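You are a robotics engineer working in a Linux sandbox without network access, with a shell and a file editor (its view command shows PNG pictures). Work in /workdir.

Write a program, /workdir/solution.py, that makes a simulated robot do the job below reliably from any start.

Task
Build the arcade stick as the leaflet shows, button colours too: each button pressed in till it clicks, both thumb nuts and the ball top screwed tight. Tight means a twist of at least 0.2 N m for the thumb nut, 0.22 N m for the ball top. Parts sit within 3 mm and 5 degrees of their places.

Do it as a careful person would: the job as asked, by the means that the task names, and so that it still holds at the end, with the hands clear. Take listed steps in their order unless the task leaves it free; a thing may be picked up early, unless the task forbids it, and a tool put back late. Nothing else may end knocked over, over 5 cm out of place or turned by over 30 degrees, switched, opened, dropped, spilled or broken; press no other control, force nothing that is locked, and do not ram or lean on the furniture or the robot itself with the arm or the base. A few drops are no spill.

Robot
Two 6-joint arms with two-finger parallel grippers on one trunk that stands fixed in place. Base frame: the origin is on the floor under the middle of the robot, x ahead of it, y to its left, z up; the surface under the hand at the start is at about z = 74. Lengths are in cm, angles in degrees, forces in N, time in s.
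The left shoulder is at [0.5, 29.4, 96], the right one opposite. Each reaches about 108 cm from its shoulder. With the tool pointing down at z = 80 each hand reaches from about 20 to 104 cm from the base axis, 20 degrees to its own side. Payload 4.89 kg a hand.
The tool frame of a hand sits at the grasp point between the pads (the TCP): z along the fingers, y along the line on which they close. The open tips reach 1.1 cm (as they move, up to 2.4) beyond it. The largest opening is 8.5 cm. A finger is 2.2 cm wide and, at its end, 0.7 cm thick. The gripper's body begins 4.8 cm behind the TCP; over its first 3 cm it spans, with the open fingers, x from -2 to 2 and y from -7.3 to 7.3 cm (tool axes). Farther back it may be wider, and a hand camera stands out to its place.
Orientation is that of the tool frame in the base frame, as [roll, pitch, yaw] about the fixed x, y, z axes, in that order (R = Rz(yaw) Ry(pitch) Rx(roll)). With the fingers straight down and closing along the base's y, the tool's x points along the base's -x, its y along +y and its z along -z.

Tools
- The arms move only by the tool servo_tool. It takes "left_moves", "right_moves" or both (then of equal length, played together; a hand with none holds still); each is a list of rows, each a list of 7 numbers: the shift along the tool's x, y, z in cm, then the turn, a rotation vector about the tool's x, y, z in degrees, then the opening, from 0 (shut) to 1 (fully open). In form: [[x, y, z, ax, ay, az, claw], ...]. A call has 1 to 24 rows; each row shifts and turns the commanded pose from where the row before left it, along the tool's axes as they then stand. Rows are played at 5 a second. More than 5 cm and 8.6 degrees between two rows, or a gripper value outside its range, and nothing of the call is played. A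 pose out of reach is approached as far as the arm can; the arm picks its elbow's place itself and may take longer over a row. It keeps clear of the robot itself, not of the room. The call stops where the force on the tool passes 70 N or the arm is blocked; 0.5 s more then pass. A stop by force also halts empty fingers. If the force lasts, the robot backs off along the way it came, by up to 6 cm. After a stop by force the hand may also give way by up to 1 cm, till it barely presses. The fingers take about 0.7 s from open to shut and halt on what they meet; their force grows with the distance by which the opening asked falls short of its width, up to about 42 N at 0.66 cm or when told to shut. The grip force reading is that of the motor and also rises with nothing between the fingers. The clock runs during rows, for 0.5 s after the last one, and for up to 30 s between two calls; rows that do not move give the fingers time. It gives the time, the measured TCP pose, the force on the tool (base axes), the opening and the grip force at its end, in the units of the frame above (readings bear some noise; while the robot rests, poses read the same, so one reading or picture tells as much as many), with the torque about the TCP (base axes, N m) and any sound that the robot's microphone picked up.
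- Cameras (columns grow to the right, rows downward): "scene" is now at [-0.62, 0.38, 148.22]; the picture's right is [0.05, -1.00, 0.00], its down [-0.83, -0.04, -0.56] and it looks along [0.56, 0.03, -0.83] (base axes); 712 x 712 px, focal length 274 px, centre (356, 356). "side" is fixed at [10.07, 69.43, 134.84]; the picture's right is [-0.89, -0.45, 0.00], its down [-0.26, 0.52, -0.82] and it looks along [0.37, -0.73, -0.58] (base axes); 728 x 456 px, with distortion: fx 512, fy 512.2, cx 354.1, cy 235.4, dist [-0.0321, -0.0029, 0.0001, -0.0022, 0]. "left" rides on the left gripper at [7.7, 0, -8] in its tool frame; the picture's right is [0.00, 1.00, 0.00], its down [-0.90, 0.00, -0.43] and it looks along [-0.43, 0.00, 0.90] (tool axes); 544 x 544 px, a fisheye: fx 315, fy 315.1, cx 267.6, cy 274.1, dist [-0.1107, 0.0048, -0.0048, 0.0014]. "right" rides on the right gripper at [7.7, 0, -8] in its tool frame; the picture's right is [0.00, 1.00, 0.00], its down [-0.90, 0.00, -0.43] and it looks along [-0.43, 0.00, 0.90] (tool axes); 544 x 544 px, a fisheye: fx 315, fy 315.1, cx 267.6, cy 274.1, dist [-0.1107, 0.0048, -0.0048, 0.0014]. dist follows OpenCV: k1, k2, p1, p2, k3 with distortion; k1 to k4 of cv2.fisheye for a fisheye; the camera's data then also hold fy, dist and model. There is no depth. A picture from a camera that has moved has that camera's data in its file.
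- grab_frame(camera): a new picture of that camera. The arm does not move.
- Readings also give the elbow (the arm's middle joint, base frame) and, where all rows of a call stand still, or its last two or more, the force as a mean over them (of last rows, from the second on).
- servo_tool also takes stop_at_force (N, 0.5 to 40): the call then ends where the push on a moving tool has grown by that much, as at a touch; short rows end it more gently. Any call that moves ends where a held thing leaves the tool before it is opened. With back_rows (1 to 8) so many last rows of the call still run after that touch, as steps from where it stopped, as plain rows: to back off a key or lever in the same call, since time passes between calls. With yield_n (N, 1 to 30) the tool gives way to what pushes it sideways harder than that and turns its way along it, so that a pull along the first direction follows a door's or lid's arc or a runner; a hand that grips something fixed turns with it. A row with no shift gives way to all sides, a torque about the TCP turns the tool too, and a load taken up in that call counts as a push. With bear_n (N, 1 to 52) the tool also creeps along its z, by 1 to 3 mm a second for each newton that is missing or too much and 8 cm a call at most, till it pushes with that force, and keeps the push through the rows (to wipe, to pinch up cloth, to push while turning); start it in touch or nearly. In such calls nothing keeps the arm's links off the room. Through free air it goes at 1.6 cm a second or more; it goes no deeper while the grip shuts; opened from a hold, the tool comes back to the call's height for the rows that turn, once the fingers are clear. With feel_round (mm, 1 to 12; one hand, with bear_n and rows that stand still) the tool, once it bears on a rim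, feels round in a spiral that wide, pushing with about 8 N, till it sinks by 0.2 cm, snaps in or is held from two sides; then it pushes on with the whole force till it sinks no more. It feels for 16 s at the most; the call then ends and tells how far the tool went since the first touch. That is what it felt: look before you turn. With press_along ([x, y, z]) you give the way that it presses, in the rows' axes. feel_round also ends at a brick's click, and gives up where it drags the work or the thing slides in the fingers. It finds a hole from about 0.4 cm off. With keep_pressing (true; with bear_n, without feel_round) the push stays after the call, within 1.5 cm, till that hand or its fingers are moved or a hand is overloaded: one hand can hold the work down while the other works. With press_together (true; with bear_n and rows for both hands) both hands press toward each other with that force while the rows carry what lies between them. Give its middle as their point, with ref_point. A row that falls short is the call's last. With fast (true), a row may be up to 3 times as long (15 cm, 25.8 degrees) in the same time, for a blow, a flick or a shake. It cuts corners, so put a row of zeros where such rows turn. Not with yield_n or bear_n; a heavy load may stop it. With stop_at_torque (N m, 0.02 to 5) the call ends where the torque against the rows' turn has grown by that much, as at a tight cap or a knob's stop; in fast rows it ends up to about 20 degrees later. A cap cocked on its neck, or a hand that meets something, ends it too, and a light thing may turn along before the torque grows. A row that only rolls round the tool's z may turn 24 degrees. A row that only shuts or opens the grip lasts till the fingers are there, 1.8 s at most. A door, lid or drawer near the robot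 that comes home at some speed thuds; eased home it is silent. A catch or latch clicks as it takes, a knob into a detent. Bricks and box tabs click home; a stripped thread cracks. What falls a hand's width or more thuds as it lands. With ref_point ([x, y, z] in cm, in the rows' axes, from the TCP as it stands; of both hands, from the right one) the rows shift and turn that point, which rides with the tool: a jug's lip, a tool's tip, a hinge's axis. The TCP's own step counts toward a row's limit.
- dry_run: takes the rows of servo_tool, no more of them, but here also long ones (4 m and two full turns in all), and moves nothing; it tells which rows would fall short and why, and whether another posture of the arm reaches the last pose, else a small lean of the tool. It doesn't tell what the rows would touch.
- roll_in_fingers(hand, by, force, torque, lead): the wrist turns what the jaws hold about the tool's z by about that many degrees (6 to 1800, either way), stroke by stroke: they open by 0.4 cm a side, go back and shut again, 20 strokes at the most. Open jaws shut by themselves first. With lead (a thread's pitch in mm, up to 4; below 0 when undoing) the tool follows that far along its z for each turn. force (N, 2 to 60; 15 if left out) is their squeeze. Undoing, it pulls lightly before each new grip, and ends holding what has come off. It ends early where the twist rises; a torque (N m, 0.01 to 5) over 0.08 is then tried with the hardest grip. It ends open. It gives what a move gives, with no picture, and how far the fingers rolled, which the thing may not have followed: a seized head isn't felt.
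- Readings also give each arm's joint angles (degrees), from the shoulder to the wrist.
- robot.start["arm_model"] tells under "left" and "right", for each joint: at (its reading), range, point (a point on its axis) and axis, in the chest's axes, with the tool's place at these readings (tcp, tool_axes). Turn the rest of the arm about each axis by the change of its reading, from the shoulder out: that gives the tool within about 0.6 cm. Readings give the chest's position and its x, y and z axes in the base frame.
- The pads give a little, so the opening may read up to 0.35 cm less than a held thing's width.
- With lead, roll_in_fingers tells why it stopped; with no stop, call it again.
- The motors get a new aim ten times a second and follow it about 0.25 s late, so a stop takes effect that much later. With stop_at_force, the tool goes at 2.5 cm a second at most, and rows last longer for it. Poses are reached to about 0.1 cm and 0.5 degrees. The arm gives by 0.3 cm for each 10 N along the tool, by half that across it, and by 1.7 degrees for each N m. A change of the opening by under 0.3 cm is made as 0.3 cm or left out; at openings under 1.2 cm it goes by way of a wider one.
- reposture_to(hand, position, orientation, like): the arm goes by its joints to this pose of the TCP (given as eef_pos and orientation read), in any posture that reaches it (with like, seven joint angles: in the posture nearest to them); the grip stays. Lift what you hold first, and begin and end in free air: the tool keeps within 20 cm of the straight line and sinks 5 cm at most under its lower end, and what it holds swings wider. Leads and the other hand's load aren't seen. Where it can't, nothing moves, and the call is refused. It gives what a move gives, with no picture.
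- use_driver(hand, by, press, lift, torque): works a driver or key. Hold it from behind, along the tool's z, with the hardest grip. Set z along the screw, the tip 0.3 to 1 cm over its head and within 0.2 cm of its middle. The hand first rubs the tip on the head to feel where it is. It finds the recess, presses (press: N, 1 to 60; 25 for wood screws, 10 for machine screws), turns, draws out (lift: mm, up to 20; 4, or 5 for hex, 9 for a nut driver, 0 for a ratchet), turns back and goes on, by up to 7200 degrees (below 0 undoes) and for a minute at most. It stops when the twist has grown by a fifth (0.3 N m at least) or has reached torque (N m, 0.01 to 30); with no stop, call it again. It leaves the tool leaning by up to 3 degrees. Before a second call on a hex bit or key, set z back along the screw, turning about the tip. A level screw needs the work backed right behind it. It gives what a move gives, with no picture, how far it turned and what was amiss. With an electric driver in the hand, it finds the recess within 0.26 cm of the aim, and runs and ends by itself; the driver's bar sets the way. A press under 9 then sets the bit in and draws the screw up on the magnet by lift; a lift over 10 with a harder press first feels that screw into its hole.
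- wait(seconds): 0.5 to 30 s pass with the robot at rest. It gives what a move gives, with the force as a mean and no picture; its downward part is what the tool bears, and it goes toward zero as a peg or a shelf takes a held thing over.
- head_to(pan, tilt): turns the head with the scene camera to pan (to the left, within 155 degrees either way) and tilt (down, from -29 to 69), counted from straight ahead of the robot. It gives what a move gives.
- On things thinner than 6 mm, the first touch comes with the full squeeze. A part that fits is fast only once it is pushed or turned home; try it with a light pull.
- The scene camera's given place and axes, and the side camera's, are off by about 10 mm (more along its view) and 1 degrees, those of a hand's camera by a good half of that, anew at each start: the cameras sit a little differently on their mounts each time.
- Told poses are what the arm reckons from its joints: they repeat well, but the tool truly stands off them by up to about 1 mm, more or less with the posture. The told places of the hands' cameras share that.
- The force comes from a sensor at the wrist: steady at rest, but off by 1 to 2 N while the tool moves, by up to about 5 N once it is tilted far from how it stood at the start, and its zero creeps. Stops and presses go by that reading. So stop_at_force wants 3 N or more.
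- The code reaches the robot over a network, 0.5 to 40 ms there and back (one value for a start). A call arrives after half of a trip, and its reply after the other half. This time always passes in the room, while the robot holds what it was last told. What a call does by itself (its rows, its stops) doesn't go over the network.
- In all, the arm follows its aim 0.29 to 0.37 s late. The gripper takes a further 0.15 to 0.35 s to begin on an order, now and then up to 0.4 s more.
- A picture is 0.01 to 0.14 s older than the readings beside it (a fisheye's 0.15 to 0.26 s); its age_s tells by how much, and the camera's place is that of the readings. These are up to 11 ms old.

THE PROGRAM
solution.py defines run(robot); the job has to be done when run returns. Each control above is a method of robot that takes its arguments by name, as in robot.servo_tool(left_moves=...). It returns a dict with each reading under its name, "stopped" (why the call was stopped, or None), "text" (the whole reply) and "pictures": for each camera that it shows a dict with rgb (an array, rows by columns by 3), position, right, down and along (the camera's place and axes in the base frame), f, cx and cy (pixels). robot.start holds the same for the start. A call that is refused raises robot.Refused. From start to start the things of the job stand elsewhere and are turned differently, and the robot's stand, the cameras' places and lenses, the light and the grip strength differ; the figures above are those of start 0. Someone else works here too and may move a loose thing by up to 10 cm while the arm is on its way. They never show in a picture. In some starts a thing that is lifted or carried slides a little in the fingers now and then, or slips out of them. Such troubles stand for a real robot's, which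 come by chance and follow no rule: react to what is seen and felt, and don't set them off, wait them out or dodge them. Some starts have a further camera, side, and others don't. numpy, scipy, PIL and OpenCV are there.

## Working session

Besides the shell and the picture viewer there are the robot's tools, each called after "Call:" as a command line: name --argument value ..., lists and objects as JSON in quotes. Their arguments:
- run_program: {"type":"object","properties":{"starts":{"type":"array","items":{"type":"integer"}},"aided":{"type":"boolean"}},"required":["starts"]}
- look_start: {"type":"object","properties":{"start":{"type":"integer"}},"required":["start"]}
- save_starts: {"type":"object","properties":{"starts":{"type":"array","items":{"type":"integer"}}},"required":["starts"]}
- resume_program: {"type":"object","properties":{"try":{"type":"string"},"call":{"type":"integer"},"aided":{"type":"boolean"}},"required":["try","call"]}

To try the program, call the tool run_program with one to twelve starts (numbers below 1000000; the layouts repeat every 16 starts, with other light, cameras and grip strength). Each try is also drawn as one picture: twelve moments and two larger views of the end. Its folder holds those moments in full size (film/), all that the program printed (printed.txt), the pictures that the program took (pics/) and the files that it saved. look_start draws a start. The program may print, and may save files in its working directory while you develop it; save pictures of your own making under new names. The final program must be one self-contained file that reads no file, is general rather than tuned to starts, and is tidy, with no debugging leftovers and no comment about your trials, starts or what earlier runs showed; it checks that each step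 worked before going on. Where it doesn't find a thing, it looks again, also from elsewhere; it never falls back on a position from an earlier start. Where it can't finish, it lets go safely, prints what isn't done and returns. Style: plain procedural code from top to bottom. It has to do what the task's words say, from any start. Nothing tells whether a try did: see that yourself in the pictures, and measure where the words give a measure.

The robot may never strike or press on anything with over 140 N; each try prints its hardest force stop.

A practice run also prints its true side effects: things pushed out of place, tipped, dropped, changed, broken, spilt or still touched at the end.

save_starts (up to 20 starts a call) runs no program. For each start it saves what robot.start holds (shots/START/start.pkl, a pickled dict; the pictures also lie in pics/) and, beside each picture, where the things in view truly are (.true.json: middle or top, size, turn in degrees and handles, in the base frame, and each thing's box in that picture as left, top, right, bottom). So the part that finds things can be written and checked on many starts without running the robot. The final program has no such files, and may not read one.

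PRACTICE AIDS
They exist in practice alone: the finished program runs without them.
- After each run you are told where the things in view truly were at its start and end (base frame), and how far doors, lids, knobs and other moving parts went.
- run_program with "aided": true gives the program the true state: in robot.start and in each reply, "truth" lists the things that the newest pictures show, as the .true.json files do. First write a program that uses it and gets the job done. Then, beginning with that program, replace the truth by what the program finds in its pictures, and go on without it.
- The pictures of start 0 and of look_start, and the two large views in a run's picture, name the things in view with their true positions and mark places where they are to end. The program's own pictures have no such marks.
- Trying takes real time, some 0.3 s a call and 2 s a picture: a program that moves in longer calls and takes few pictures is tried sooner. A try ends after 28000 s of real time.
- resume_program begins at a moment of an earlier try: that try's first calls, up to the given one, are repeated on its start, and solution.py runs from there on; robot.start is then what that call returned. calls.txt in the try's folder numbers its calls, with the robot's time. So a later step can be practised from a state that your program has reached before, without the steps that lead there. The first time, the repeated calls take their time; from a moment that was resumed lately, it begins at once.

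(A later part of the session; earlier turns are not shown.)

```bash
cd /workdir; cat src/70_steps.py src/90_run.py
```

```text
# ---------------------------------------------------------------- the steps of the leaflet

def note_fitted(bench, place, radius, top):
    bench.fitted.append(SimpleNamespace(place=place, radius=radius, top=top))


def get_bearings(arm, bench):
    """Finds the panel and the case, and calibrates the hand's camera on the panel."""
    places = [(52, 26), (52, 4), (52, -8), (68, 16), (38, 16)]
    bench.panel = calibrate(arm, find_in_view(arm, PANEL, places, HIGH, 0))
    arm.tray = bench.panel.pos[2] - PANEL_ON_RAILS
    case = find_in_view(arm, CASE, places[1:] + places[:1], HIGH, 0)
    case = find_in_view(arm, CASE, [case.pos], CRUISE + 7, heading(case.rot[:, 1]))
    bench.case = level_pose(case, arm.tray + CASE_HEIGHT)


def see_case(bench, view):
    """The case as this view shows it. The search is short, as the rim's inner edge looks like its outer one."""
    covered = [(LEVER_PLACE, 4)]                        # the lever unit hides its frame
    fit = fit_flat([view], CASE, bench.case, [0.08, 0.08, 0.03, 0, 0, 0.1], (3, 2, 2), covered)
    if fit.support < 0.3:
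        fit = find_flat([view], CASE, bench.case, 11, range(-30, 31, 3), covered)
        require(fit, "the case is not where it was")
        bench.case = level_pose(fit, bench.case.pos[2])
    return level_pose(fit, bench.case.pos[2])


def fit_held(view, edges_of, expected, pivot, turns, contrast):
    """The pose of a held part: as expected, slid down in the fingers or swung round the line between
    them, which lies pivot over its frame."""
    fits = [fit_edges([view], edges_of, at_height(expected, expected.pos[2] - slide), [0.05, 0.05, 0.2, *turns],
                      (6, 4, 3, 2, 2), contrast) for slide in (0.3, 0.6, 0.9, 1.2)]
    fits = [fit for fit in fits if expected.pos[2] - fit.pos[2] > 0.2]
    fits.append(fit_edges([view], edges_of, expected, [0.2, 0.2, 0.08, *turns], (9, 6, 4, 3, 2, 2), contrast))
    for angle in (-42, -28, -14, 14, 28, 42):
        turn = rotation(angle * view.tool.rot[:, 1])
        start = pose(expected.pos + pivot * (UP - turn[:, 2]), turn @ expected.rot)
        fits.append(fit_edges([view], edges_of, start, [0.2, 0.2, 0.1, 6, 6, turns[2]], (6, 4, 3, 2, 2), contrast))
    return max(fits, key=lambda fit: fit.support - 0.1 * (tilt_of(fit) > 5))


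def see_held_flat(arm, view):
    """Measures how the flat part sits in the fingers."""
    shape, expected = arm.held.shape, compose(view.tool, arm.held)
    if shape is PANEL:
        fit = find_flat([view], PANEL, expected, 1.5, range(-10, 11, 2))
    else:
        fit = fit_held(view, flat_edges(shape), expected, 0, [1.5, 1.5, 1], 8)
    require(fit and fit.support > 0.5 and tilt_of(fit) < 12, f"the {shape.name} has shifted in the fingers")
    grip = compose(inverse(view.tool), fit)
    arm.held.pos, arm.held.rot = grip.pos, grip.rot


def mount_in_case(arm, bench, shape):
    """Step 2: the lever unit into its frame, or the board onto its pins."""
    place, seat = (LEVER_PLACE, -0.88) if shape is LEVER else (BOARD_PLACE, -3.33)
    fetch_flat(arm, bench, shape, (place[0] - 1.5, -16))
    case = bench.case
    turn = heading(case.rot.T @ tool_rotation(facing(bench)) @ arm.held.rot[:, 0])

    def seated(lift):
        return compose(case, pose([*place, seat + lift], spin(90 * round(turn / 90) if shape is LEVER else 0)))

    carry(arm, bench, held_over(arm, seated(2.2)))
    for lift in (2.2, 1.4):
        view = look(arm)
        case = see_case(bench, view)
        see_held_flat(arm, view)
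        move(arm, held_over(arm, seated(lift - 0.2)))
    insert(arm, seated(-0.3).pos[2], seated(0.25).pos[2], 8, 2.5)
    press(arm, 10)
    release(arm, arm.held.width + 1.0)
    move(arm, at_height(arm.aim, arm.tray + CRUISE + 0.5), gap=FULL_GAP)
    view = look(arm)
    case = see_case(bench, view)
    fit = fit_flat([view], shape, seated(0), [0.3, 0.3, 0.2, 2, 2, 2])
    require(fit.support > 0.6 and np.abs(fit.pos - seated(0).pos).max() < 0.3, f"the {shape.name} is not seated")
    if shape is LEVER:
        note_fitted(bench, LEVER_PLACE, 0.7, 3.7)


def mount_panel(arm, bench):
    """Step 3. The fingers go into two of its holes and pinch what lies between them."""
    grips = [pose([2, y, 1.15], tool_rotation(turn)) for y in (0.7, -3.2) for turn in (100.4, -79.6)]
    case, panel = bench.case, find_fallen(arm, bench, PANEL)

    def seated(lift):
        return at_height(case, case.pos[2] + PANEL_THICKNESS + lift)

    def drawback(grip):
        tools = [compose(frame, grip) for frame in (panel or bench.panel, case)]
        turn = max(abs(yaw_and_lean(arm, tool)[0] - natural_yaw(arm, tool.pos)) for tool in tools)
        return room(bench.snags, tools[0], 7.0) < 0, abs(grip.pos[1]), turn

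    def require_down(frame):
        require(abs(frame.pos[2] - seated(0).pos[2]) < 0.25 and tilt_of(frame) < 1.2, "the top panel is not down on the case")

    grip = min(grips, key=drawback)
    if not panel or level_distance(panel.pos, case.pos) > 20:
        travel(arm, compose(seated(6), grip), arm.tray + CRUISE, gap=FULL_GAP)
        case = see_case(bench, look(arm))
    if not panel:
        tool = compose(bench.panel, grip)
        places = [tool.pos] + [point_of(bench.case, x, y) for x, y in LEFT_PLACES]
        panel = bench.panel = find_in_view(arm, PANEL, places, CRUISE, heading(-tool.rot[:, 0]))
    grasp(arm, bench, PANEL, panel, grip_option(compose(panel, grip), 4.85), 7.0, 2.2)
    arm.held.home = held_over(arm, bench.panel)
    move(arm, at_height(arm.aim, arm.aim.pos[2] + 3), step=1.5)
    see_held_flat(arm, look(arm))
    carry(arm, bench, held_over(arm, seated(5)))
    for lift in (2.4, 1.9):
        see_held_flat(arm, look(arm))
        move(arm, held_over(arm, seated(lift)), step=1.5)
    insert(arm, seated(-0.3).pos[2], seated(0.25).pos[2], 8, 2)
    press(arm, 8)
    see_held_flat(arm, look(arm))
    panel = compose(tool_pose(arm), arm.held)
    require_down(panel)
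    note_let_go(arm)
    set_gap(arm, 7.0)
    move(arm, compose(panel, grip))                     # each finger to the middle of its hole
    release(arm, 7.0)
    move(arm, arm.aim, gap=FULL_GAP)
    panel = fit_flat([look(arm)], PANEL, panel, [0.6, 0.6, 0.6, 2, 2, 3])
    require(panel.support > PANEL.least, "the top panel has come up with the fingers")
    require_down(panel)
    bench.panel, bench.closed = level_pose(panel, panel.pos[2]), True


def take_over(arm, bench):
    """The second arm calibrates its camera on the closed case and surveys the loose parts."""
    travel(arm, pose(bench.panel.pos + 14 * UP, tool_rotation(facing(bench))), arm.tray + HIGH, gap=FULL_GAP)
    panel = calibrate(arm, bench.panel)
    require(tilt_of(panel) < 1.2, "the top panel is not level")
    arm.tray = panel.pos[2] - PANEL_THICKNESS - CASE_HEIGHT
    set_panel(bench, panel)
    survey(arm, bench, SURVEYS[0])


def set_panel(bench, fit):
    bench.panel = level_pose(fit, fit.pos[2])
    bench.case = level_pose(fit, fit.pos[2] - PANEL_THICKNESS)


def see_panel(arm, bench, views):
    covered = [(thing.place, thing.radius + 0.1) for thing in bench.fitted]
    start = level_pose(bench.panel, arm.tray + CASE_HEIGHT + PANEL_THICKNESS)
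    fit = fit_flat(views, PANEL, start, [0.3, 0.3, 0.08, 0.2, 0.2, 1], covered=covered)
    if fit.support < 0.5:
        fit = find_flat(views, PANEL, start, 11, range(-30, 31, 3), covered)
    require(fit, "the case is not where it was")
    set_panel(bench, fit)


def see_on_panel(arm, bench, shape, place, height):
    """Looks at an upright part that should have its middle this high over a place of the panel."""
    views = look_closely(arm, bench, point_of(bench.panel, *place))
    see_panel(arm, bench, views)
    fit = fit_edges(views, round_edges(shape), pose(point_of(bench.panel, *place, height), np.eye(3)),
                    [0.2, 0.2, 0.02 if shape is SHAFT else 0.2, 0, 0, 0], (5, 4, 3, 2, 2), 6)
    fit.pos = seen_from(bench.panel, fit.pos)
    return fit


def line_up(arm, bench, place, height):
    """Brings the held round part exactly over a place of the panel, its middle at this height.
    One picture shows both, so the errors of the arm and of the camera cancel."""
    held, rot = arm.held, tool_rotation(facing(bench), arm.held.pitch)
    carry(arm, bench, pose(point_of(bench.panel, *place, height + 0.8) - rot @ held.pos, rot))
    view = look(arm)
    see_panel(arm, bench, [view])
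    expected = pose(compose(view.tool, held).pos, np.eye(3))
    fit = fit_held(view, round_edges(held.shape), expected, held.shape.waist, [4, 4, 0], 5)
    if fit.support > 0.42:
        held.pos = seen_from(view.tool, fit.pos)
        if tilt_of(fit) > (6 if fit.support > 0.5 else 12) and held.shape is not BALL:
            held.rot = view.tool.rot.T @ fit.rot
            set_home_upright(arm, bench)
            require(False, f"the {held.shape.name} sits askew in the fingers")
    move(arm, pose(point_of(bench.panel, *place, height) - arm.aim.rot @ held.pos, arm.aim.rot))


def grip_again(arm, shape, height):
    """Shuts the fingers where the part was left, as for a middle this high. Returns whether it is between them."""
    width = 2 * shape.radius
    tool = pose([*arm.hint[:2], height + tip_reach(width) - shape.depth], tool_rotation(yaw_and_lean(arm, arm.aim)[0]))
    move(arm, at_height(tool, max(tool.pos[2], arm.aim.pos[2])), gap=width + 1.4)
    if feel_down(arm, tool.pos[2], 5, 0.4) < tool.pos[2] + 0.35 and abs(set_gap(arm, 0) - width) < 0.4:
        return True
    release(arm, width + 1.4)
    return False


def screw_on(arm, bench, shape, colour, place, caught, home, torque):
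    """Sets a threaded part on its stud and turns it tight. caught and home are the heights of its
    middle over the panel when it sits on the stud's tip and when it is screwed down."""
    level = bench.panel.pos[2]
    left_on_stud = arm.hint is not None and level_distance(arm.hint, point_of(bench.panel, *place)) < 0.6
    if not (left_on_stud and grip_again(arm, shape, level + home)):
        fetch_round(arm, bench, shape, colour)
        line_up(arm, bench, place, caught + 0.9)
        insert(arm, level + caught - 0.4, level + caught + 0.2, 6, 2)
        press(arm, 6)
        note_let_go(arm)
    for _ in range(5):
        arm.reply = arm.robot.roll_in_fingers(hand=arm.side, by=1800, force=15, torque=torque, lead=1.0)
        arm.aim = tool_pose(arm)
        arm.claw = reading(arm, "finger_gap") / FULL_GAP
        if "stopped:" in arm.reply["text"]:
            break
        require(grip_again(arm, shape, level + home), f"the {shape.name} has left its stud")    # the fingers creep up it
    tight = "torque asked for" in arm.reply["text"]
    release(arm, 2 * shape.radius + 1.2)
    require(tight, f"the {shape.name} did not get tight")
    move(arm, pose(arm.aim.pos, tool_rotation(facing(bench))))
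    top = point_of(bench.panel, *place, home + shape.profile[-1, 0])
    off = touch_height(arm, top, 1.0) - top[2]
    move(arm, at_height(arm.aim, arm.aim.pos[2] + 3))
    require(abs(off) < 0.25, f"the {shape.name} is not screwed home")
    note_fitted(bench, place, shape.radius, home + shape.profile[-1, 0])


def press_button(arm, bench, place, forces=(14, 28, 40)):
    """Presses on the button in this hole till it clicks. Returns whether there is one, down on the panel."""
    top = point_of(bench.panel, *place, BUTTON_TOP)
    above = pose(top + (tip_reach(0) + 3.2) * UP, tool_rotation(facing(bench)))
    travel(arm, above, above.pos[2])
    off = touch_height(arm, top, 3.0) - top[2]
    for force in forces if -0.3 < off < 1.0 else ():
        off = press(arm, force) - tip_reach(0) - top[2]
        if "snap" in arm.reply["text"] or "click" in arm.reply["text"]:
            break
    move(arm, at_height(arm.aim, above.pos[2]))
    return abs(off) < 0.2


def press_all_buttons(arm, bench):
    """Makes sure that the work on its neighbours has loosened no button."""
    for button in bench.fitted:
        if any(button.place == place for _, place in BUTTONS):
            require(press_button(arm, bench, button.place, [28]), "a button has come out")
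    arm.popped = False


def mount_button(arm, bench, colour, place):
    """Steps 5 to 7: starts the button in its hole, lets it drop and presses it till it clicks."""
    shape = BIG_BUTTON if HOLE_RADIUS[colour] > 1.3 else SMALL_BUTTON
    left_on_panel = arm.hint is not None and over_case(bench, arm.hint)
    if not (left_on_panel and press_button(arm, bench, place)):
        fetch_round(arm, bench, shape, colour)
        line_up(arm, bench, place, shape.half + 0.9)
        insert(arm, bench.panel.pos[2] + shape.half - 0.6, bench.panel.pos[2] + shape.half - 0.4, 3, 3, touch=8)
        note_let_go(arm)
        set_gap(arm, 2 * shape.radius + 0.8)
        require(press_button(arm, bench, place), "the button did not click in")
    if arm.popped:
        press_all_buttons(arm, bench)
    note_fitted(bench, place, shape.radius, BUTTON_TOP)


def mount_sleeve(arm, bench):
    """Step 8."""
    shaft = see_on_panel(arm, bench, SHAFT, bench.shaft, 1.85)
    if shaft.support > SHAFT.least:
        bench.shaft = shaft.pos[:2]
    fetch_round(arm, bench, SLEEVE, "black")
    line_up(arm, bench, bench.shaft, 5.7)
    level = bench.panel.pos[2]
    insert(arm, level + 1.1, level + 3.0, 6, 2)
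    release(arm, 2.6)
    sleeve = see_on_panel(arm, bench, SLEEVE, bench.shaft, 1.1)
    require(sleeve.support > 0.35 and abs(sleeve.pos[2] - 1.1) < 0.3, "the sleeve is not down on the shaft")


def mount_washer(arm, bench):
    """Step 9."""
    sleeve = see_on_panel(arm, bench, SLEEVE, bench.shaft, 1.1)
    place = sleeve.pos[:2] if sleeve.support > 0.35 else bench.shaft
    fetch_round(arm, bench, WASHER, "black")
    line_up(arm, bench, place, 4.3)
    level = bench.panel.pos[2]
    insert(arm, level + 0.65, level + 1.8, 4, 1.5)
    release(arm, 4.9)
    washer = see_on_panel(arm, bench, WASHER, place, 0.1)
    require(washer.support > 0.45 and washer.pos[2] < 0.35, "the washer is not down on the panel")
    note_fitted(bench, LEVER_PLACE, WASHER.radius, 0.2)


def park(arm, bench):
    place = point_of(bench.case, -46 if arm.side == "left" else 30, -8, HIGH - CASE_HEIGHT)
    travel(arm, pose(place, tool_rotation(facing(bench))), place[2], gap=FULL_GAP)


def recover(arm, bench):
    """Puts back what the hand holds, as a last resort right below, and lifts the open hand."""
    for attempt in range(4):
        try:
            if arm.held and attempt < 2:
                put_down(arm, bench)
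                return
            if arm.held:
                feel_down(arm, arm.tray + 1.5, 4, 0.4)
            if arm.held or arm.aim.pos[2] < arm.tray + CRUISE - 0.5:
                release(arm, min(FULL_GAP, max(arm.claw * FULL_GAP, reading(arm, "finger_gap") + 0.7)))
            return
        except (RuntimeError, arm.robot.Refused) as trouble:
            print(f"While clearing the hand: {trouble}")


def run(robot):
    left, right, bench = new_arm(robot, "left"), new_arm(robot, "right"), new_bench()
    steps = [("find the case and the top panel", left, get_bearings, ()),
             ("lever unit", left, mount_in_case, (LEVER,)),
             ("encoder board", left, mount_in_case, (BOARD,)),
             ("top panel", left, mount_panel, ()),
             ("clear the way", left, park, ()),
             ("find the small parts", right, take_over, ())]
    steps += [("thumb nut", right, screw_on, (NUT, "yellow", stud, 1.3, 0.7, 0.28)) for stud in STUDS]
    steps += [(f"{colour} button", right, mount_button, (colour, place)) for colour, place in BUTTONS]
    steps += [("check the buttons", right, press_all_buttons, ()),
              ("shaft sleeve", right, mount_sleeve, ()),
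              ("dust washer", right, mount_washer, ()),
              ("ball top", right, lambda arm, _: screw_on(arm, bench, BALL, "red", bench.shaft, 5.0, 4.3, 0.3), ()),
              ("clear the way", right, park, ())]
    for number, (name, arm, step, details) in enumerate(steps):
        arm.hint = None
        for _ in range(6):
            try:
                step(arm, bench, *details)
                break
            except (RuntimeError, robot.Refused) as trouble:
                print(f"{name}: {trouble}")
                recover(arm, bench)
        else:
            print("Not done:", ", ".join(later[0] for later in steps[number:]))
            return
    print("The arcade stick is built.")
```

```bash
cd /workdir; cat src/50_bench.py; cat src/dev_hooks.py; cat lg.sh
```

```text
# ---------------------------------------------------------------- what lies where

WRIST_BOXES = np.array([((-4.3, -4.5, -30.0), (4.3, 4.5, -7.8)), ((2.0, -2.5, -10.5), (9.7, 2.5, -6.5))])
LEAFLET_SLOPE = 0.53
SURVEYS = [[(-14, -13), (5, -13), (26, -13), (28, 11), (4, 12)],
           [(16, 4), (34, 6), (34, -14), (16, -14), (-3, -14), (-26, -12), (-26, 10), (-8, 10), (2, 2)]]
LEFT_PLACES = [(-20, -14), (-3, -16), (12, -14), (-28, -4), (-24, 8), (14, 2)]


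def new_bench():
    """blobs are the patches of colour seen so far, fitted what stands on the panel, ruled_out the
    places already looked at in vain, and snags the points where a finger met something unseen."""
    fitted = [SimpleNamespace(place=stud, radius=0.4, top=1.2) for stud in STUDS]
    return SimpleNamespace(case=None, panel=None, closed=False, fitted=fitted, shaft=LEVER_PLACE, blobs=[],
                           ruled_out=[], leaflet=np.empty((0, 3)), snags=np.empty((0, 3)))


def facing(bench):
    """The tool's yaw with the camera toward the front of the case."""
    return heading(bench.case.rot[:, 1])


def post(place, bottom, top, radius):
    return np.vstack([circle(place[0], place[1], z, r, 0)[::2, :3]
                      for z in np.arange(top, bottom, -0.9) for r in (radius, radius / 2)])


def obstacles(arm, bench):
    """Points on everything that the hand has to keep clear of."""
    case = [rectangle(0, 0, z, *CASE_HALF, 0, 0.5)[:, :3] for z in np.arange(0, -CASE_HEIGHT, -0.9)]
    case += [post(thing.place, 0, thing.top, thing.radius) for thing in bench.fitted]
    case += [post(place, -CASE_HEIGHT, -1.5, 0.45) for place in TRAY_HANDLES]
    points = [(np.vstack(case) + PANEL_THICKNESS * UP) @ bench.case.rot.T + bench.case.pos, bench.leaflet, bench.snags]
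    if not bench.closed and not (arm.held and arm.held.shape is PANEL):
        points.append(PANEL.outline[:, :3] @ bench.panel.rot.T + bench.panel.pos)
    return np.vstack(points + [post(blob.pos, arm.tray - 0.5, arm.tray + 3, min(blob.radius + 0.1, 1.75))
                               for blob in bench.blobs if not over_case(bench, blob.pos)])


def room(points, tool, gap):
    """How far the hand stays from the nearest of the points; below 0 it hits one."""
    local = seen_from(tool, points[np.linalg.norm(points - tool.pos, axis=1) < 24])
    boxes = np.vstack([hand_boxes(gap), WRIST_BOXES])
    beyond = np.maximum(boxes.min(1)[:, None] - local, local - boxes.max(1)[:, None])
    return (np.linalg.norm(np.maximum(beyond, 0), axis=2) + np.minimum(beyond.max(2), 0)).min(initial=10)


def off_the_wall(bench, tool):
    """Whether the forearm keeps clear of the wall at the table's right end."""
    return seen_from(bench.case, point_of(tool, 0, 0, -24))[0] < 50


def over_case(bench, pos, margin=0.0):
    return np.all(np.abs(seen_from(bench.case, pos)[..., :2]) < np.add(CASE_HALF, margin), axis=-1)


def find_leaflet(views, bench, cell=0.3):
    """Points on the leaflet: the leaning plane behind the case on which the views agree."""
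    def on_plane(x, foot, height):
        local = np.stack([x, foot + LEAFLET_SLOPE * height, height - CASE_HEIGHT - TRAY_THICKNESS], -1)
        return local @ bench.case.rot.T + bench.case.pos

    xs, feet, agreement = np.arange(-40, 40, cell), np.arange(9, 26, 0.4), []
    x, height = np.meshgrid(xs, np.arange(3.5, 17, cell))
    for foot in feet:
        prints = []
        for view in views:
            pixels = project(view, on_plane(x, foot, height))
            grey = sample(view.rgb, pixels).mean(2)
            fine = cv2.GaussianBlur(grey, (0, 0), 0.8) - cv2.GaussianBlur(grey, (0, 0), 3)
            prints.append(fine / np.sqrt(cv2.GaussianBlur(fine ** 2, (0, 0), 3) + 16) * in_picture(view, pixels))
        agreement.append((np.sum(prints, 0) ** 2 - np.sum(np.square(prints), 0)).mean(0) / 2)
    agreement = np.minimum(cv2.blur(np.array(agreement), (9, 1)), 1.0) - 0.35
    found = []
    for middle in feet[8:-8]:
        for slope in np.arange(-0.26, 0.27, 0.02):
            line = middle + slope * xs
            total = np.cumsum(agreement[np.abs(line - feet[:, None]).argmin(0), np.arange(len(xs))])
            last = (total - np.minimum.accumulate(total)).argmax()
            first = total[:last + 1].argmin()
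            found.append((total[last] - total[first], middle, slope, xs[first], xs[last]))
    _, middle, slope, left, right = max(found)
    if right - left < 15:
        middle, slope, left, right = 12.0, 0.0, -25.0, 25.0     # not seen: keep off the whole back
    x, height = np.meshgrid(np.arange(right + 1, min(left, right - 44) - 1, -0.8), np.arange(0, 28, 0.8))
    return on_plane(x, middle + slope * x - 0.4, height).reshape(-1, 3)


def note_blobs(arm, bench, view):
    """Adds the view's patches of colour that may be loose parts on the table or on the panel."""
    level, top = arm.tray + 1.5, bench.case.pos[2] + 1.2
    for blob in find_blobs(view, np.array([*view.tool.pos[:2], level]), 21):
        sight = blob.pos + np.linspace(0, 1, 30)[:, None] * (view.pos - blob.pos)
        x, y, _ = seen_from(bench.case, blob.pos)
        if not (abs(x) < 48 and -28.5 < y < 26) or np.any(level_distance(bench.leaflet, blob.pos) < 1):
            continue
        if not np.any(over_case(bench, sight, 0.4) & (sight[:, 2] < top)):
            if bench.closed or np.any(np.abs(seen_from(bench.panel, blob.pos)[:2]) > np.add(CASE_HALF, 0.8)):
                bench.blobs.append(blob)
        elif bench.closed:
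            blob.pos = on_level(view, project(view, blob.pos), top)
            local = seen_from(bench.case, blob.pos)[:2]
            if over_case(bench, blob.pos) and all(level_distance(local, thing.place) > 1.8 for thing in bench.fitted):
                bench.blobs.append(blob)


def forget_blobs(bench, pos, radius):
    bench.blobs = [blob for blob in bench.blobs if level_distance(blob.pos, pos) > radius]


def survey(arm, bench, stations, turn=0):
    bench.blobs, bench.ruled_out, views = [], [], []
    for x, y in stations:
        target = pose(point_of(bench.case, x, y, 14), tool_rotation(facing(bench) + turn))
        if reaches(arm, target):
            travel(arm, target, target.pos[2], gap=FULL_GAP)
            views.append(look(arm))
    if not len(bench.leaflet):
        bench.leaflet = find_leaflet(views, bench)
    for view in views:
        note_blobs(arm, bench, view)


def stations_over(arm, place, height, turns):
    """Poses over a place, or as near it as the arm gets, with the wrist turned by these angles."""
    for shift in (0, 2, 4, 6, 9, -3, -6, -9):
        over = np.array([*(place[:2] + shift * unit(unit(place[:2] - arm.base) + [1, 0])), arm.tray + height])
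        yaws = sorted(natural_yaw(arm, over) + np.array(turns), key=lambda yaw: abs(yaw - yaw_and_lean(arm, arm.aim)[0]))
        stations = [pose(over, tool_rotation(yaw)) for yaw in yaws]
        if reaches(arm, *stations):
            return stations
    return []


def look_closely(arm, bench, place):
    """Two views of a place from different sides."""
    views = []
    for station in stations_over(arm, place, CRUISE + 1.5 * over_case(bench, place), (-35, 35)):
        travel(arm, station, station.pos[2], gap=FULL_GAP)
        views.append(look(arm))
    forget_blobs(bench, place, 7.5)
    known = bench.blobs
    bench.blobs = []
    for view in views:
        note_blobs(arm, bench, view)
    bench.blobs = known + [blob for blob in bench.blobs if level_distance(blob.pos, place) < 13]
    return views


def likely_places(bench, shape, colour, hint):
    """Where the part may lie, the likeliest place first. One that was lost is searched for before its twin."""
    tint = {"black": ("black", "grey"), "yellow": ("yellow", "white") if shape is NUT else ("yellow",)}.get(colour, (colour,))
    blobs = [blob for blob in bench.blobs if blob.colour in tint]
    places = []
    for blob in blobs:
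        mates = [mate for mate in blobs if level_distance(mate.pos, blob.pos) < 1.5]
        weights = [np.exp(-((mate.radius - 0.93 * shape.radius) / 0.3) ** 2) / (1 if mate.colour == tint[0] else 2) + 0.02
                   for mate in mates]
        pos = np.average([mate.pos for mate in mates], axis=0, weights=weights)
        x, y, _ = seen_from(bench.case, pos)
        off_tray = max(0, abs(x) - 38, y - 13, -y - 24)
        doubt = 3 * over_case(bench, pos) if hint is None else level_distance(pos, hint) / 3
        places.append((max(weights) * min(len(mates), 3) ** 0.5 / (1 + off_tray / 2 + doubt), pos))
    return [pos for _, pos in sorted(places, key=lambda place: -place[0])
            if all(level_distance(pos, other) > 1.7 or seen not in (shape.name + colour, "")
                   for other, seen in bench.ruled_out)]


def is_fitted(bench, part):
    local = seen_from(bench.panel, part.pos)
    return any(level_distance(local, thing.place) < 0.6 and abs(thing.radius - part.shape.radius) < 0.01
               for thing in bench.fitted)


def find_round(arm, bench, shape, colour):
    """Looks for the part at the likely places, and surveys the table anew when they run out."""
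    for stations, turn in [(None, 0), (SURVEYS[0], 0), (SURVEYS[1], 0), (SURVEYS[0] + SURVEYS[1], 50)]:
        if stations:
            survey(arm, bench, stations, turn)
        hint = None if stations else arm.hint
        for count in range(6):
            places = [hint] if hint is not None and count == 0 else likely_places(bench, shape, colour, hint)
            if not places:
                break
            views = look_closely(arm, bench, places[0])
            nearby = [pos for pos in likely_places(bench, shape, colour, hint) if level_distance(pos, places[0]) < 2.5]
            near = (nearby + places)[0]
            ground = bench.panel.pos[2] if over_case(bench, near) else arm.tray
            part = views and recognise(views, near, ground, colour, over_case(bench, near))
            if part and part.shape is shape and part.colour == colour and not is_fitted(bench, part):
                settle(arm, bench, part, ground, views)
                return part
            bench.ruled_out += [(pos, shape.name + colour) for pos in (places[0], near)]
    require(False, f"no {colour} {shape.name} was found")


def settle(arm, bench, part, ground, views):
    """Completes a found part: the level of the ground round it, and which way a ball's hole faces."""
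    lowest = lowest_point(part.shape, part)
    levels = [ground] if over_case(bench, part.pos) else [ground, ground - TRAY_THICKNESS, ground + part.shape.stand]
    foot = min(levels, key=lambda level: abs(level - lowest))
    part.ground = min(ground, foot)
    if abs(foot - lowest) < 0.25:
        part.pos[2] += foot - lowest
    forget_blobs(bench, part.pos, max(part.shape.radius, part.shape.half) + 0.5)
    if part.shape is BALL:
        hole = find_hole(arm, bench, part, views)
        part.rot = np.eye(3) if hole is None else rotation(swing(UP, -hole))


def find_hole(arm, bench, ball, views):
    """Looks for the ball's hole from above, then from all sides; unseen, it faces down."""
    holes = [hole for hole in (hole_in_ball(view, ball) for view in views) if hole is not None]
    points = obstacles(arm, bench)
    for turn in (-120, -40, 40, 120):
        station = viewpoint(ball.pos, 19, natural_yaw(arm, ball.pos) + turn, -22)
        if not holes and room(points, station, FULL_GAP) > 1 and off_the_wall(bench, station) and reaches(arm, station):
            travel(arm, station, arm.tray + CRUISE)
            holes = [hole for hole in [hole_in_ball(look(arm), ball)] if hole is not None]
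    return unit(np.sum(holes, 0)) if holes else None


def find_in_view(arm, shape, places, height, yaw, barred=None):
    """Looks for a flat part from over each place in turn, and returns it once it is right below."""
    places = [np.array(place[:2], float) for place in places]
    for _ in range(len(places) + 4):
        if not places:
            break
        place = places.pop(0)
        for station in stations_over(arm, place, height, [wrap(yaw - natural_yaw(arm, place))]):
            travel(arm, station, station.pos[2], gap=FULL_GAP)
            view = look(arm)
            middle = pose(on_level(view, view.centre, arm.tray + shape.height), np.eye(3))
            part = find_flat([view], shape, middle, 6 + 0.7 * height, barred=barred)
            if part and level_distance(part.pos, place) < 0.5 * height - 2:
                return part
            if part:
                places.insert(0, part.pos[:2])
    require(False, f"the {shape.name} was not found")


def find_fallen(arm, bench, shape):
    """Looks where a flat part has left the fingers, if it has; there it may lie tilted on other things."""
    views = arm.hint is not None and look_closely(arm, bench, arm.hint)
    for tilt in (0, 10, 20, 30) if views else ():
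        planes = [pose([*arm.hint[:2], arm.tray + shape.height + lift], rotation(spin(azimuth) @ [tilt, 0, 0]))
                  for lift in (0, 1.5, 3, 4.5) for azimuth in range(0, 360, 45 if tilt else 360)]
        fits = [find_flat(views, shape, plane, 11) for plane in planes]
        part = best_supported(fit for fit in fits if fit and fit.pos[2] > arm.tray + shape.height - 1)
        if part:
            return part
    return None




# ================================================================ development hooks
import json as _json, sys as _sys, time as _time, pickle as _pickle
cv2.setNumThreads(1)
_STD=('eef_pos','orientation','contact_force','torque','finger_gap','finger_force','joint angles','elbow','chest','head pan','joints allow','mean force')
_LOG=[]; _N={'call':0,'pic':0,'t':0,'truth':{}, 't0':_time.time()}
def dlog(*a):
    if not _LOG: _LOG.append(open('log.txt','a'))
    _print(*a,file=_LOG[0],flush=True)
def fp(p):
    if p is None: return 'None'
    s='%s rv%s'%(np.round(p.pos,2).tolist(),np.round(rotation_vector(p.rot),1).tolist())
    if hasattr(p,'support'): s+=' sup %.2f n%d'%(p.support,p.count)
    return s
def _stack():
    f=_sys._getframe(2);n=[]
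    while f and f.f_code.co_name!='run':
        if f.f_code.co_name not in('play','<listcomp>','<genexpr>','wrapped','inner'): n.append(f.f_code.co_name)
        f=f.f_back
    return '<'.join(n[:3])
class _Proxy:
    def __init__(s,robot): s._r=robot; s.start=robot.start; s.Refused=robot.Refused; _truth(robot.start)
    def __getattr__(s,name):
        fn=getattr(s._r,name)
        def wrapped(**k):
            _N['call']+=1
            try: r=fn(**k)
            except Exception as e:
                dlog('#%d'%_N['call'],name,'RAISED',repr(e)[:300]); raise
            _N['last']=r
            if name=='dry_run': ('short' in r['text'] or _N['call']<4) and dlog('#%d'%_N['call'],'dry',_stack(),r['text'][:130].replace('\n',' | ')); return r
            if name!='grab_frame':
                h=k.get('hand') or ('left' if 'left_moves' in k else 'right')
                extra=[l for l in r['text'].split('\n') if l.strip() and not l.startswith('t:') and not any(x in l.split(':')[0] for x in _STD)]
                ex=' | '.join(extra).replace('the force on the tool changed by as much as was asked; the commanded pose now lies on the row\'s line, as far along as the tool got','TOUCH')
                o={a:b for a,b in k.items() if not a.endswith('_moves') and a!='hand'}
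                _N['t']=r['t']
                dlog('#%d %.0f/%.0f %s %s'%(_N['call'],r['t'],_time.time()-_N['t0'],h[0].upper(),_stack()),o or '',r[h+'_eef_pos'],r[h+'_orientation'],'F',r[h+'_contact_force'],'Tz',r[h+'_torque'][2],'g',r[h+'_finger_gap'],r[h+'_finger_force'],ex)
            _truth(r)
            return r
        return wrapped
def _truth(r):
    new=[]
    for t in r.get('truth') or []:
        key=(t['name'],tuple(t['centre']),t['yaw'],t['tilt'])
        if key not in _N['truth']: _N['truth'][key]=1; new.append('%s %s y%.0f t%.0f'%(t['name'].replace(' arcade button',''),t['centre'],t['yaw'],t['tilt']))
    if new: dlog('      TRUTH','; '.join(new))
_look=look
def look(arm):
    v=_look(arm); _N['pic']+=1; v.id=_N['pic']
    d=dict(vars(v)); d['rgb']=None; d['mount']=arm.mount; d['side']=arm.side; d['tray']=arm.tray; d['truth']=_N['last'].get('truth'); d['where']=_stack()
    d={k:(vars(x) if isinstance(x,SimpleNamespace) else x) for k,x in d.items()}
    _pickle.dump(d,open('views.pk','ab'))
    dlog('#%d'%_N['call'],'    pic',v.id,d['where'])
    return v
def _logged(name,fmt,skip=()):
    fn=globals()[name]
    def inner(*a,**k):
        caller=_sys._getframe(1).f_code.co_name
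        t=_time.process_time(); r=fn(*a,**k)
        if caller not in skip: dlog('        =',name,'<'+caller,fmt(r,a),'%.1fs'%(_time.process_time()-t))
        return r
    globals()[name]=inner
_logged('recognise',lambda r,a:'want %s near %s: '%(a[3],np.round(a[1][:2],1))+('None' if r is None else '%s %s %s tilt %.0f'%(r.colour,r.shape.name,fp(r),tilt_of(r))))
_logged('find_flat',lambda r,a:a[1].name+' '+fp(r),('<listcomp>','find_fallen'))
_logged('find_fallen',lambda r,a:a[2].name+' '+fp(r))
_logged('fit_flat',lambda r,a:a[1].name+' '+fp(r)+' d%s'%np.round(r.pos-a[2].pos,2).tolist(),('<listcomp>','find_flat'))
_logged('fit_edges',lambda r,a:fp(r)+' d%s'%np.round(r.pos-a[2].pos,2).tolist(),('<listcomp>','fit_flat','fit_round','fit_held'))
_logged('fit_held',lambda r,a:fp(r)+' d%s'%np.round(r.pos-a[2].pos,2).tolist())
_logged('calibrate',lambda r,a:fp(r)+' mount %s'%np.round(a[0].mount,2).tolist())
_logged('choose_grip',lambda r,a:fp(r[0])+' gap %.1f room %.2f cost %.1f'%(r[1],room(obstacles(a[0],a[1]),*r),r[0].cost))
_logged('find_leaflet',lambda r,a:seen_from(a[1].case,r[[0,-1]]).round(1).tolist())
_logged('find_hole',lambda r,a:r)
_logged('work_spot',lambda r,a:r)
_logged('touch_height',lambda r,a:'%.2f off %.2f'%(r,r-a[1][2]))
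_logged('insert',lambda r,a:'%.2f goal %.2f enough %.2f'%(r,a[1],a[2]))
def _snapped(name):
    fn=globals()[name]
    def inner(arm,bench,*a):
        _pickle.dump(dict(call=_N['call'],step=name,bench=bench,arm={k:v for k,v in vars(arm).items() if k not in('robot','reply')}),open('states.pk','ab'))
        dlog('#%d'%_N['call'],'STEP',name,[getattr(x,'name',x) for x in a[:3]])
        return fn(arm,bench,*a)
    globals()[name]=inner
for _n in('mount_in_case','mount_panel','take_over','screw_on','mount_button','mount_sleeve','mount_washer'): _snapped(_n)
_print=print
def print(*a):
    dlog('!!!!',*a); _print('[#%d]'%_N['call'],*a)
_run=run
def run(robot):
    try: _run(_Proxy(robot))
    except Exception as e:
        import traceback; dlog(traceback.format_exc()); print('CRASH',repr(e)[:200])
    print('cpu %.0f s, real %.0f s'%(_time.process_time(),_time.time()-_N['t0']))
#!/bin/sh
# lg.sh RUN START FROM TO [width]: log between two call numbers, compacted
awk -v a=$3 -v b=$4 '/^#/{n=substr($1,2)+0} n>=a&&n<=b' runs/$1_start$2/log.txt | grep -v "${NO:-TRUTH}" | sed -e 's/  */ /g' -e 's/, /,/g' -e "s/{'stop_at_force': \([0-9]*\)}/s\1/" -e 's/stopped in row \([0-9]*\) ([a-z]* hand): TOUCH/TOUCH\1/' -e 's/ Tz -\?0\.0[0-1]\? / /' -e 's/ 0\.[0-9]s$//' -e 's/\[-\?1\(80\.0\|79\.[5-9]\),-\?0\.[0-5],\(-\?[0-9]*\)\.[0-9]\]/y\2/' -e 's/F \[-\?[01]\.[0-9],-\?[01]\.[0-9],-\?[01]\.[0-9]\] //' -e 's/^\(#[0-9]*\) \([0-9]*\)\/[0-9]* /\1 \2 /' | cut -c1-${5:-260}
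```

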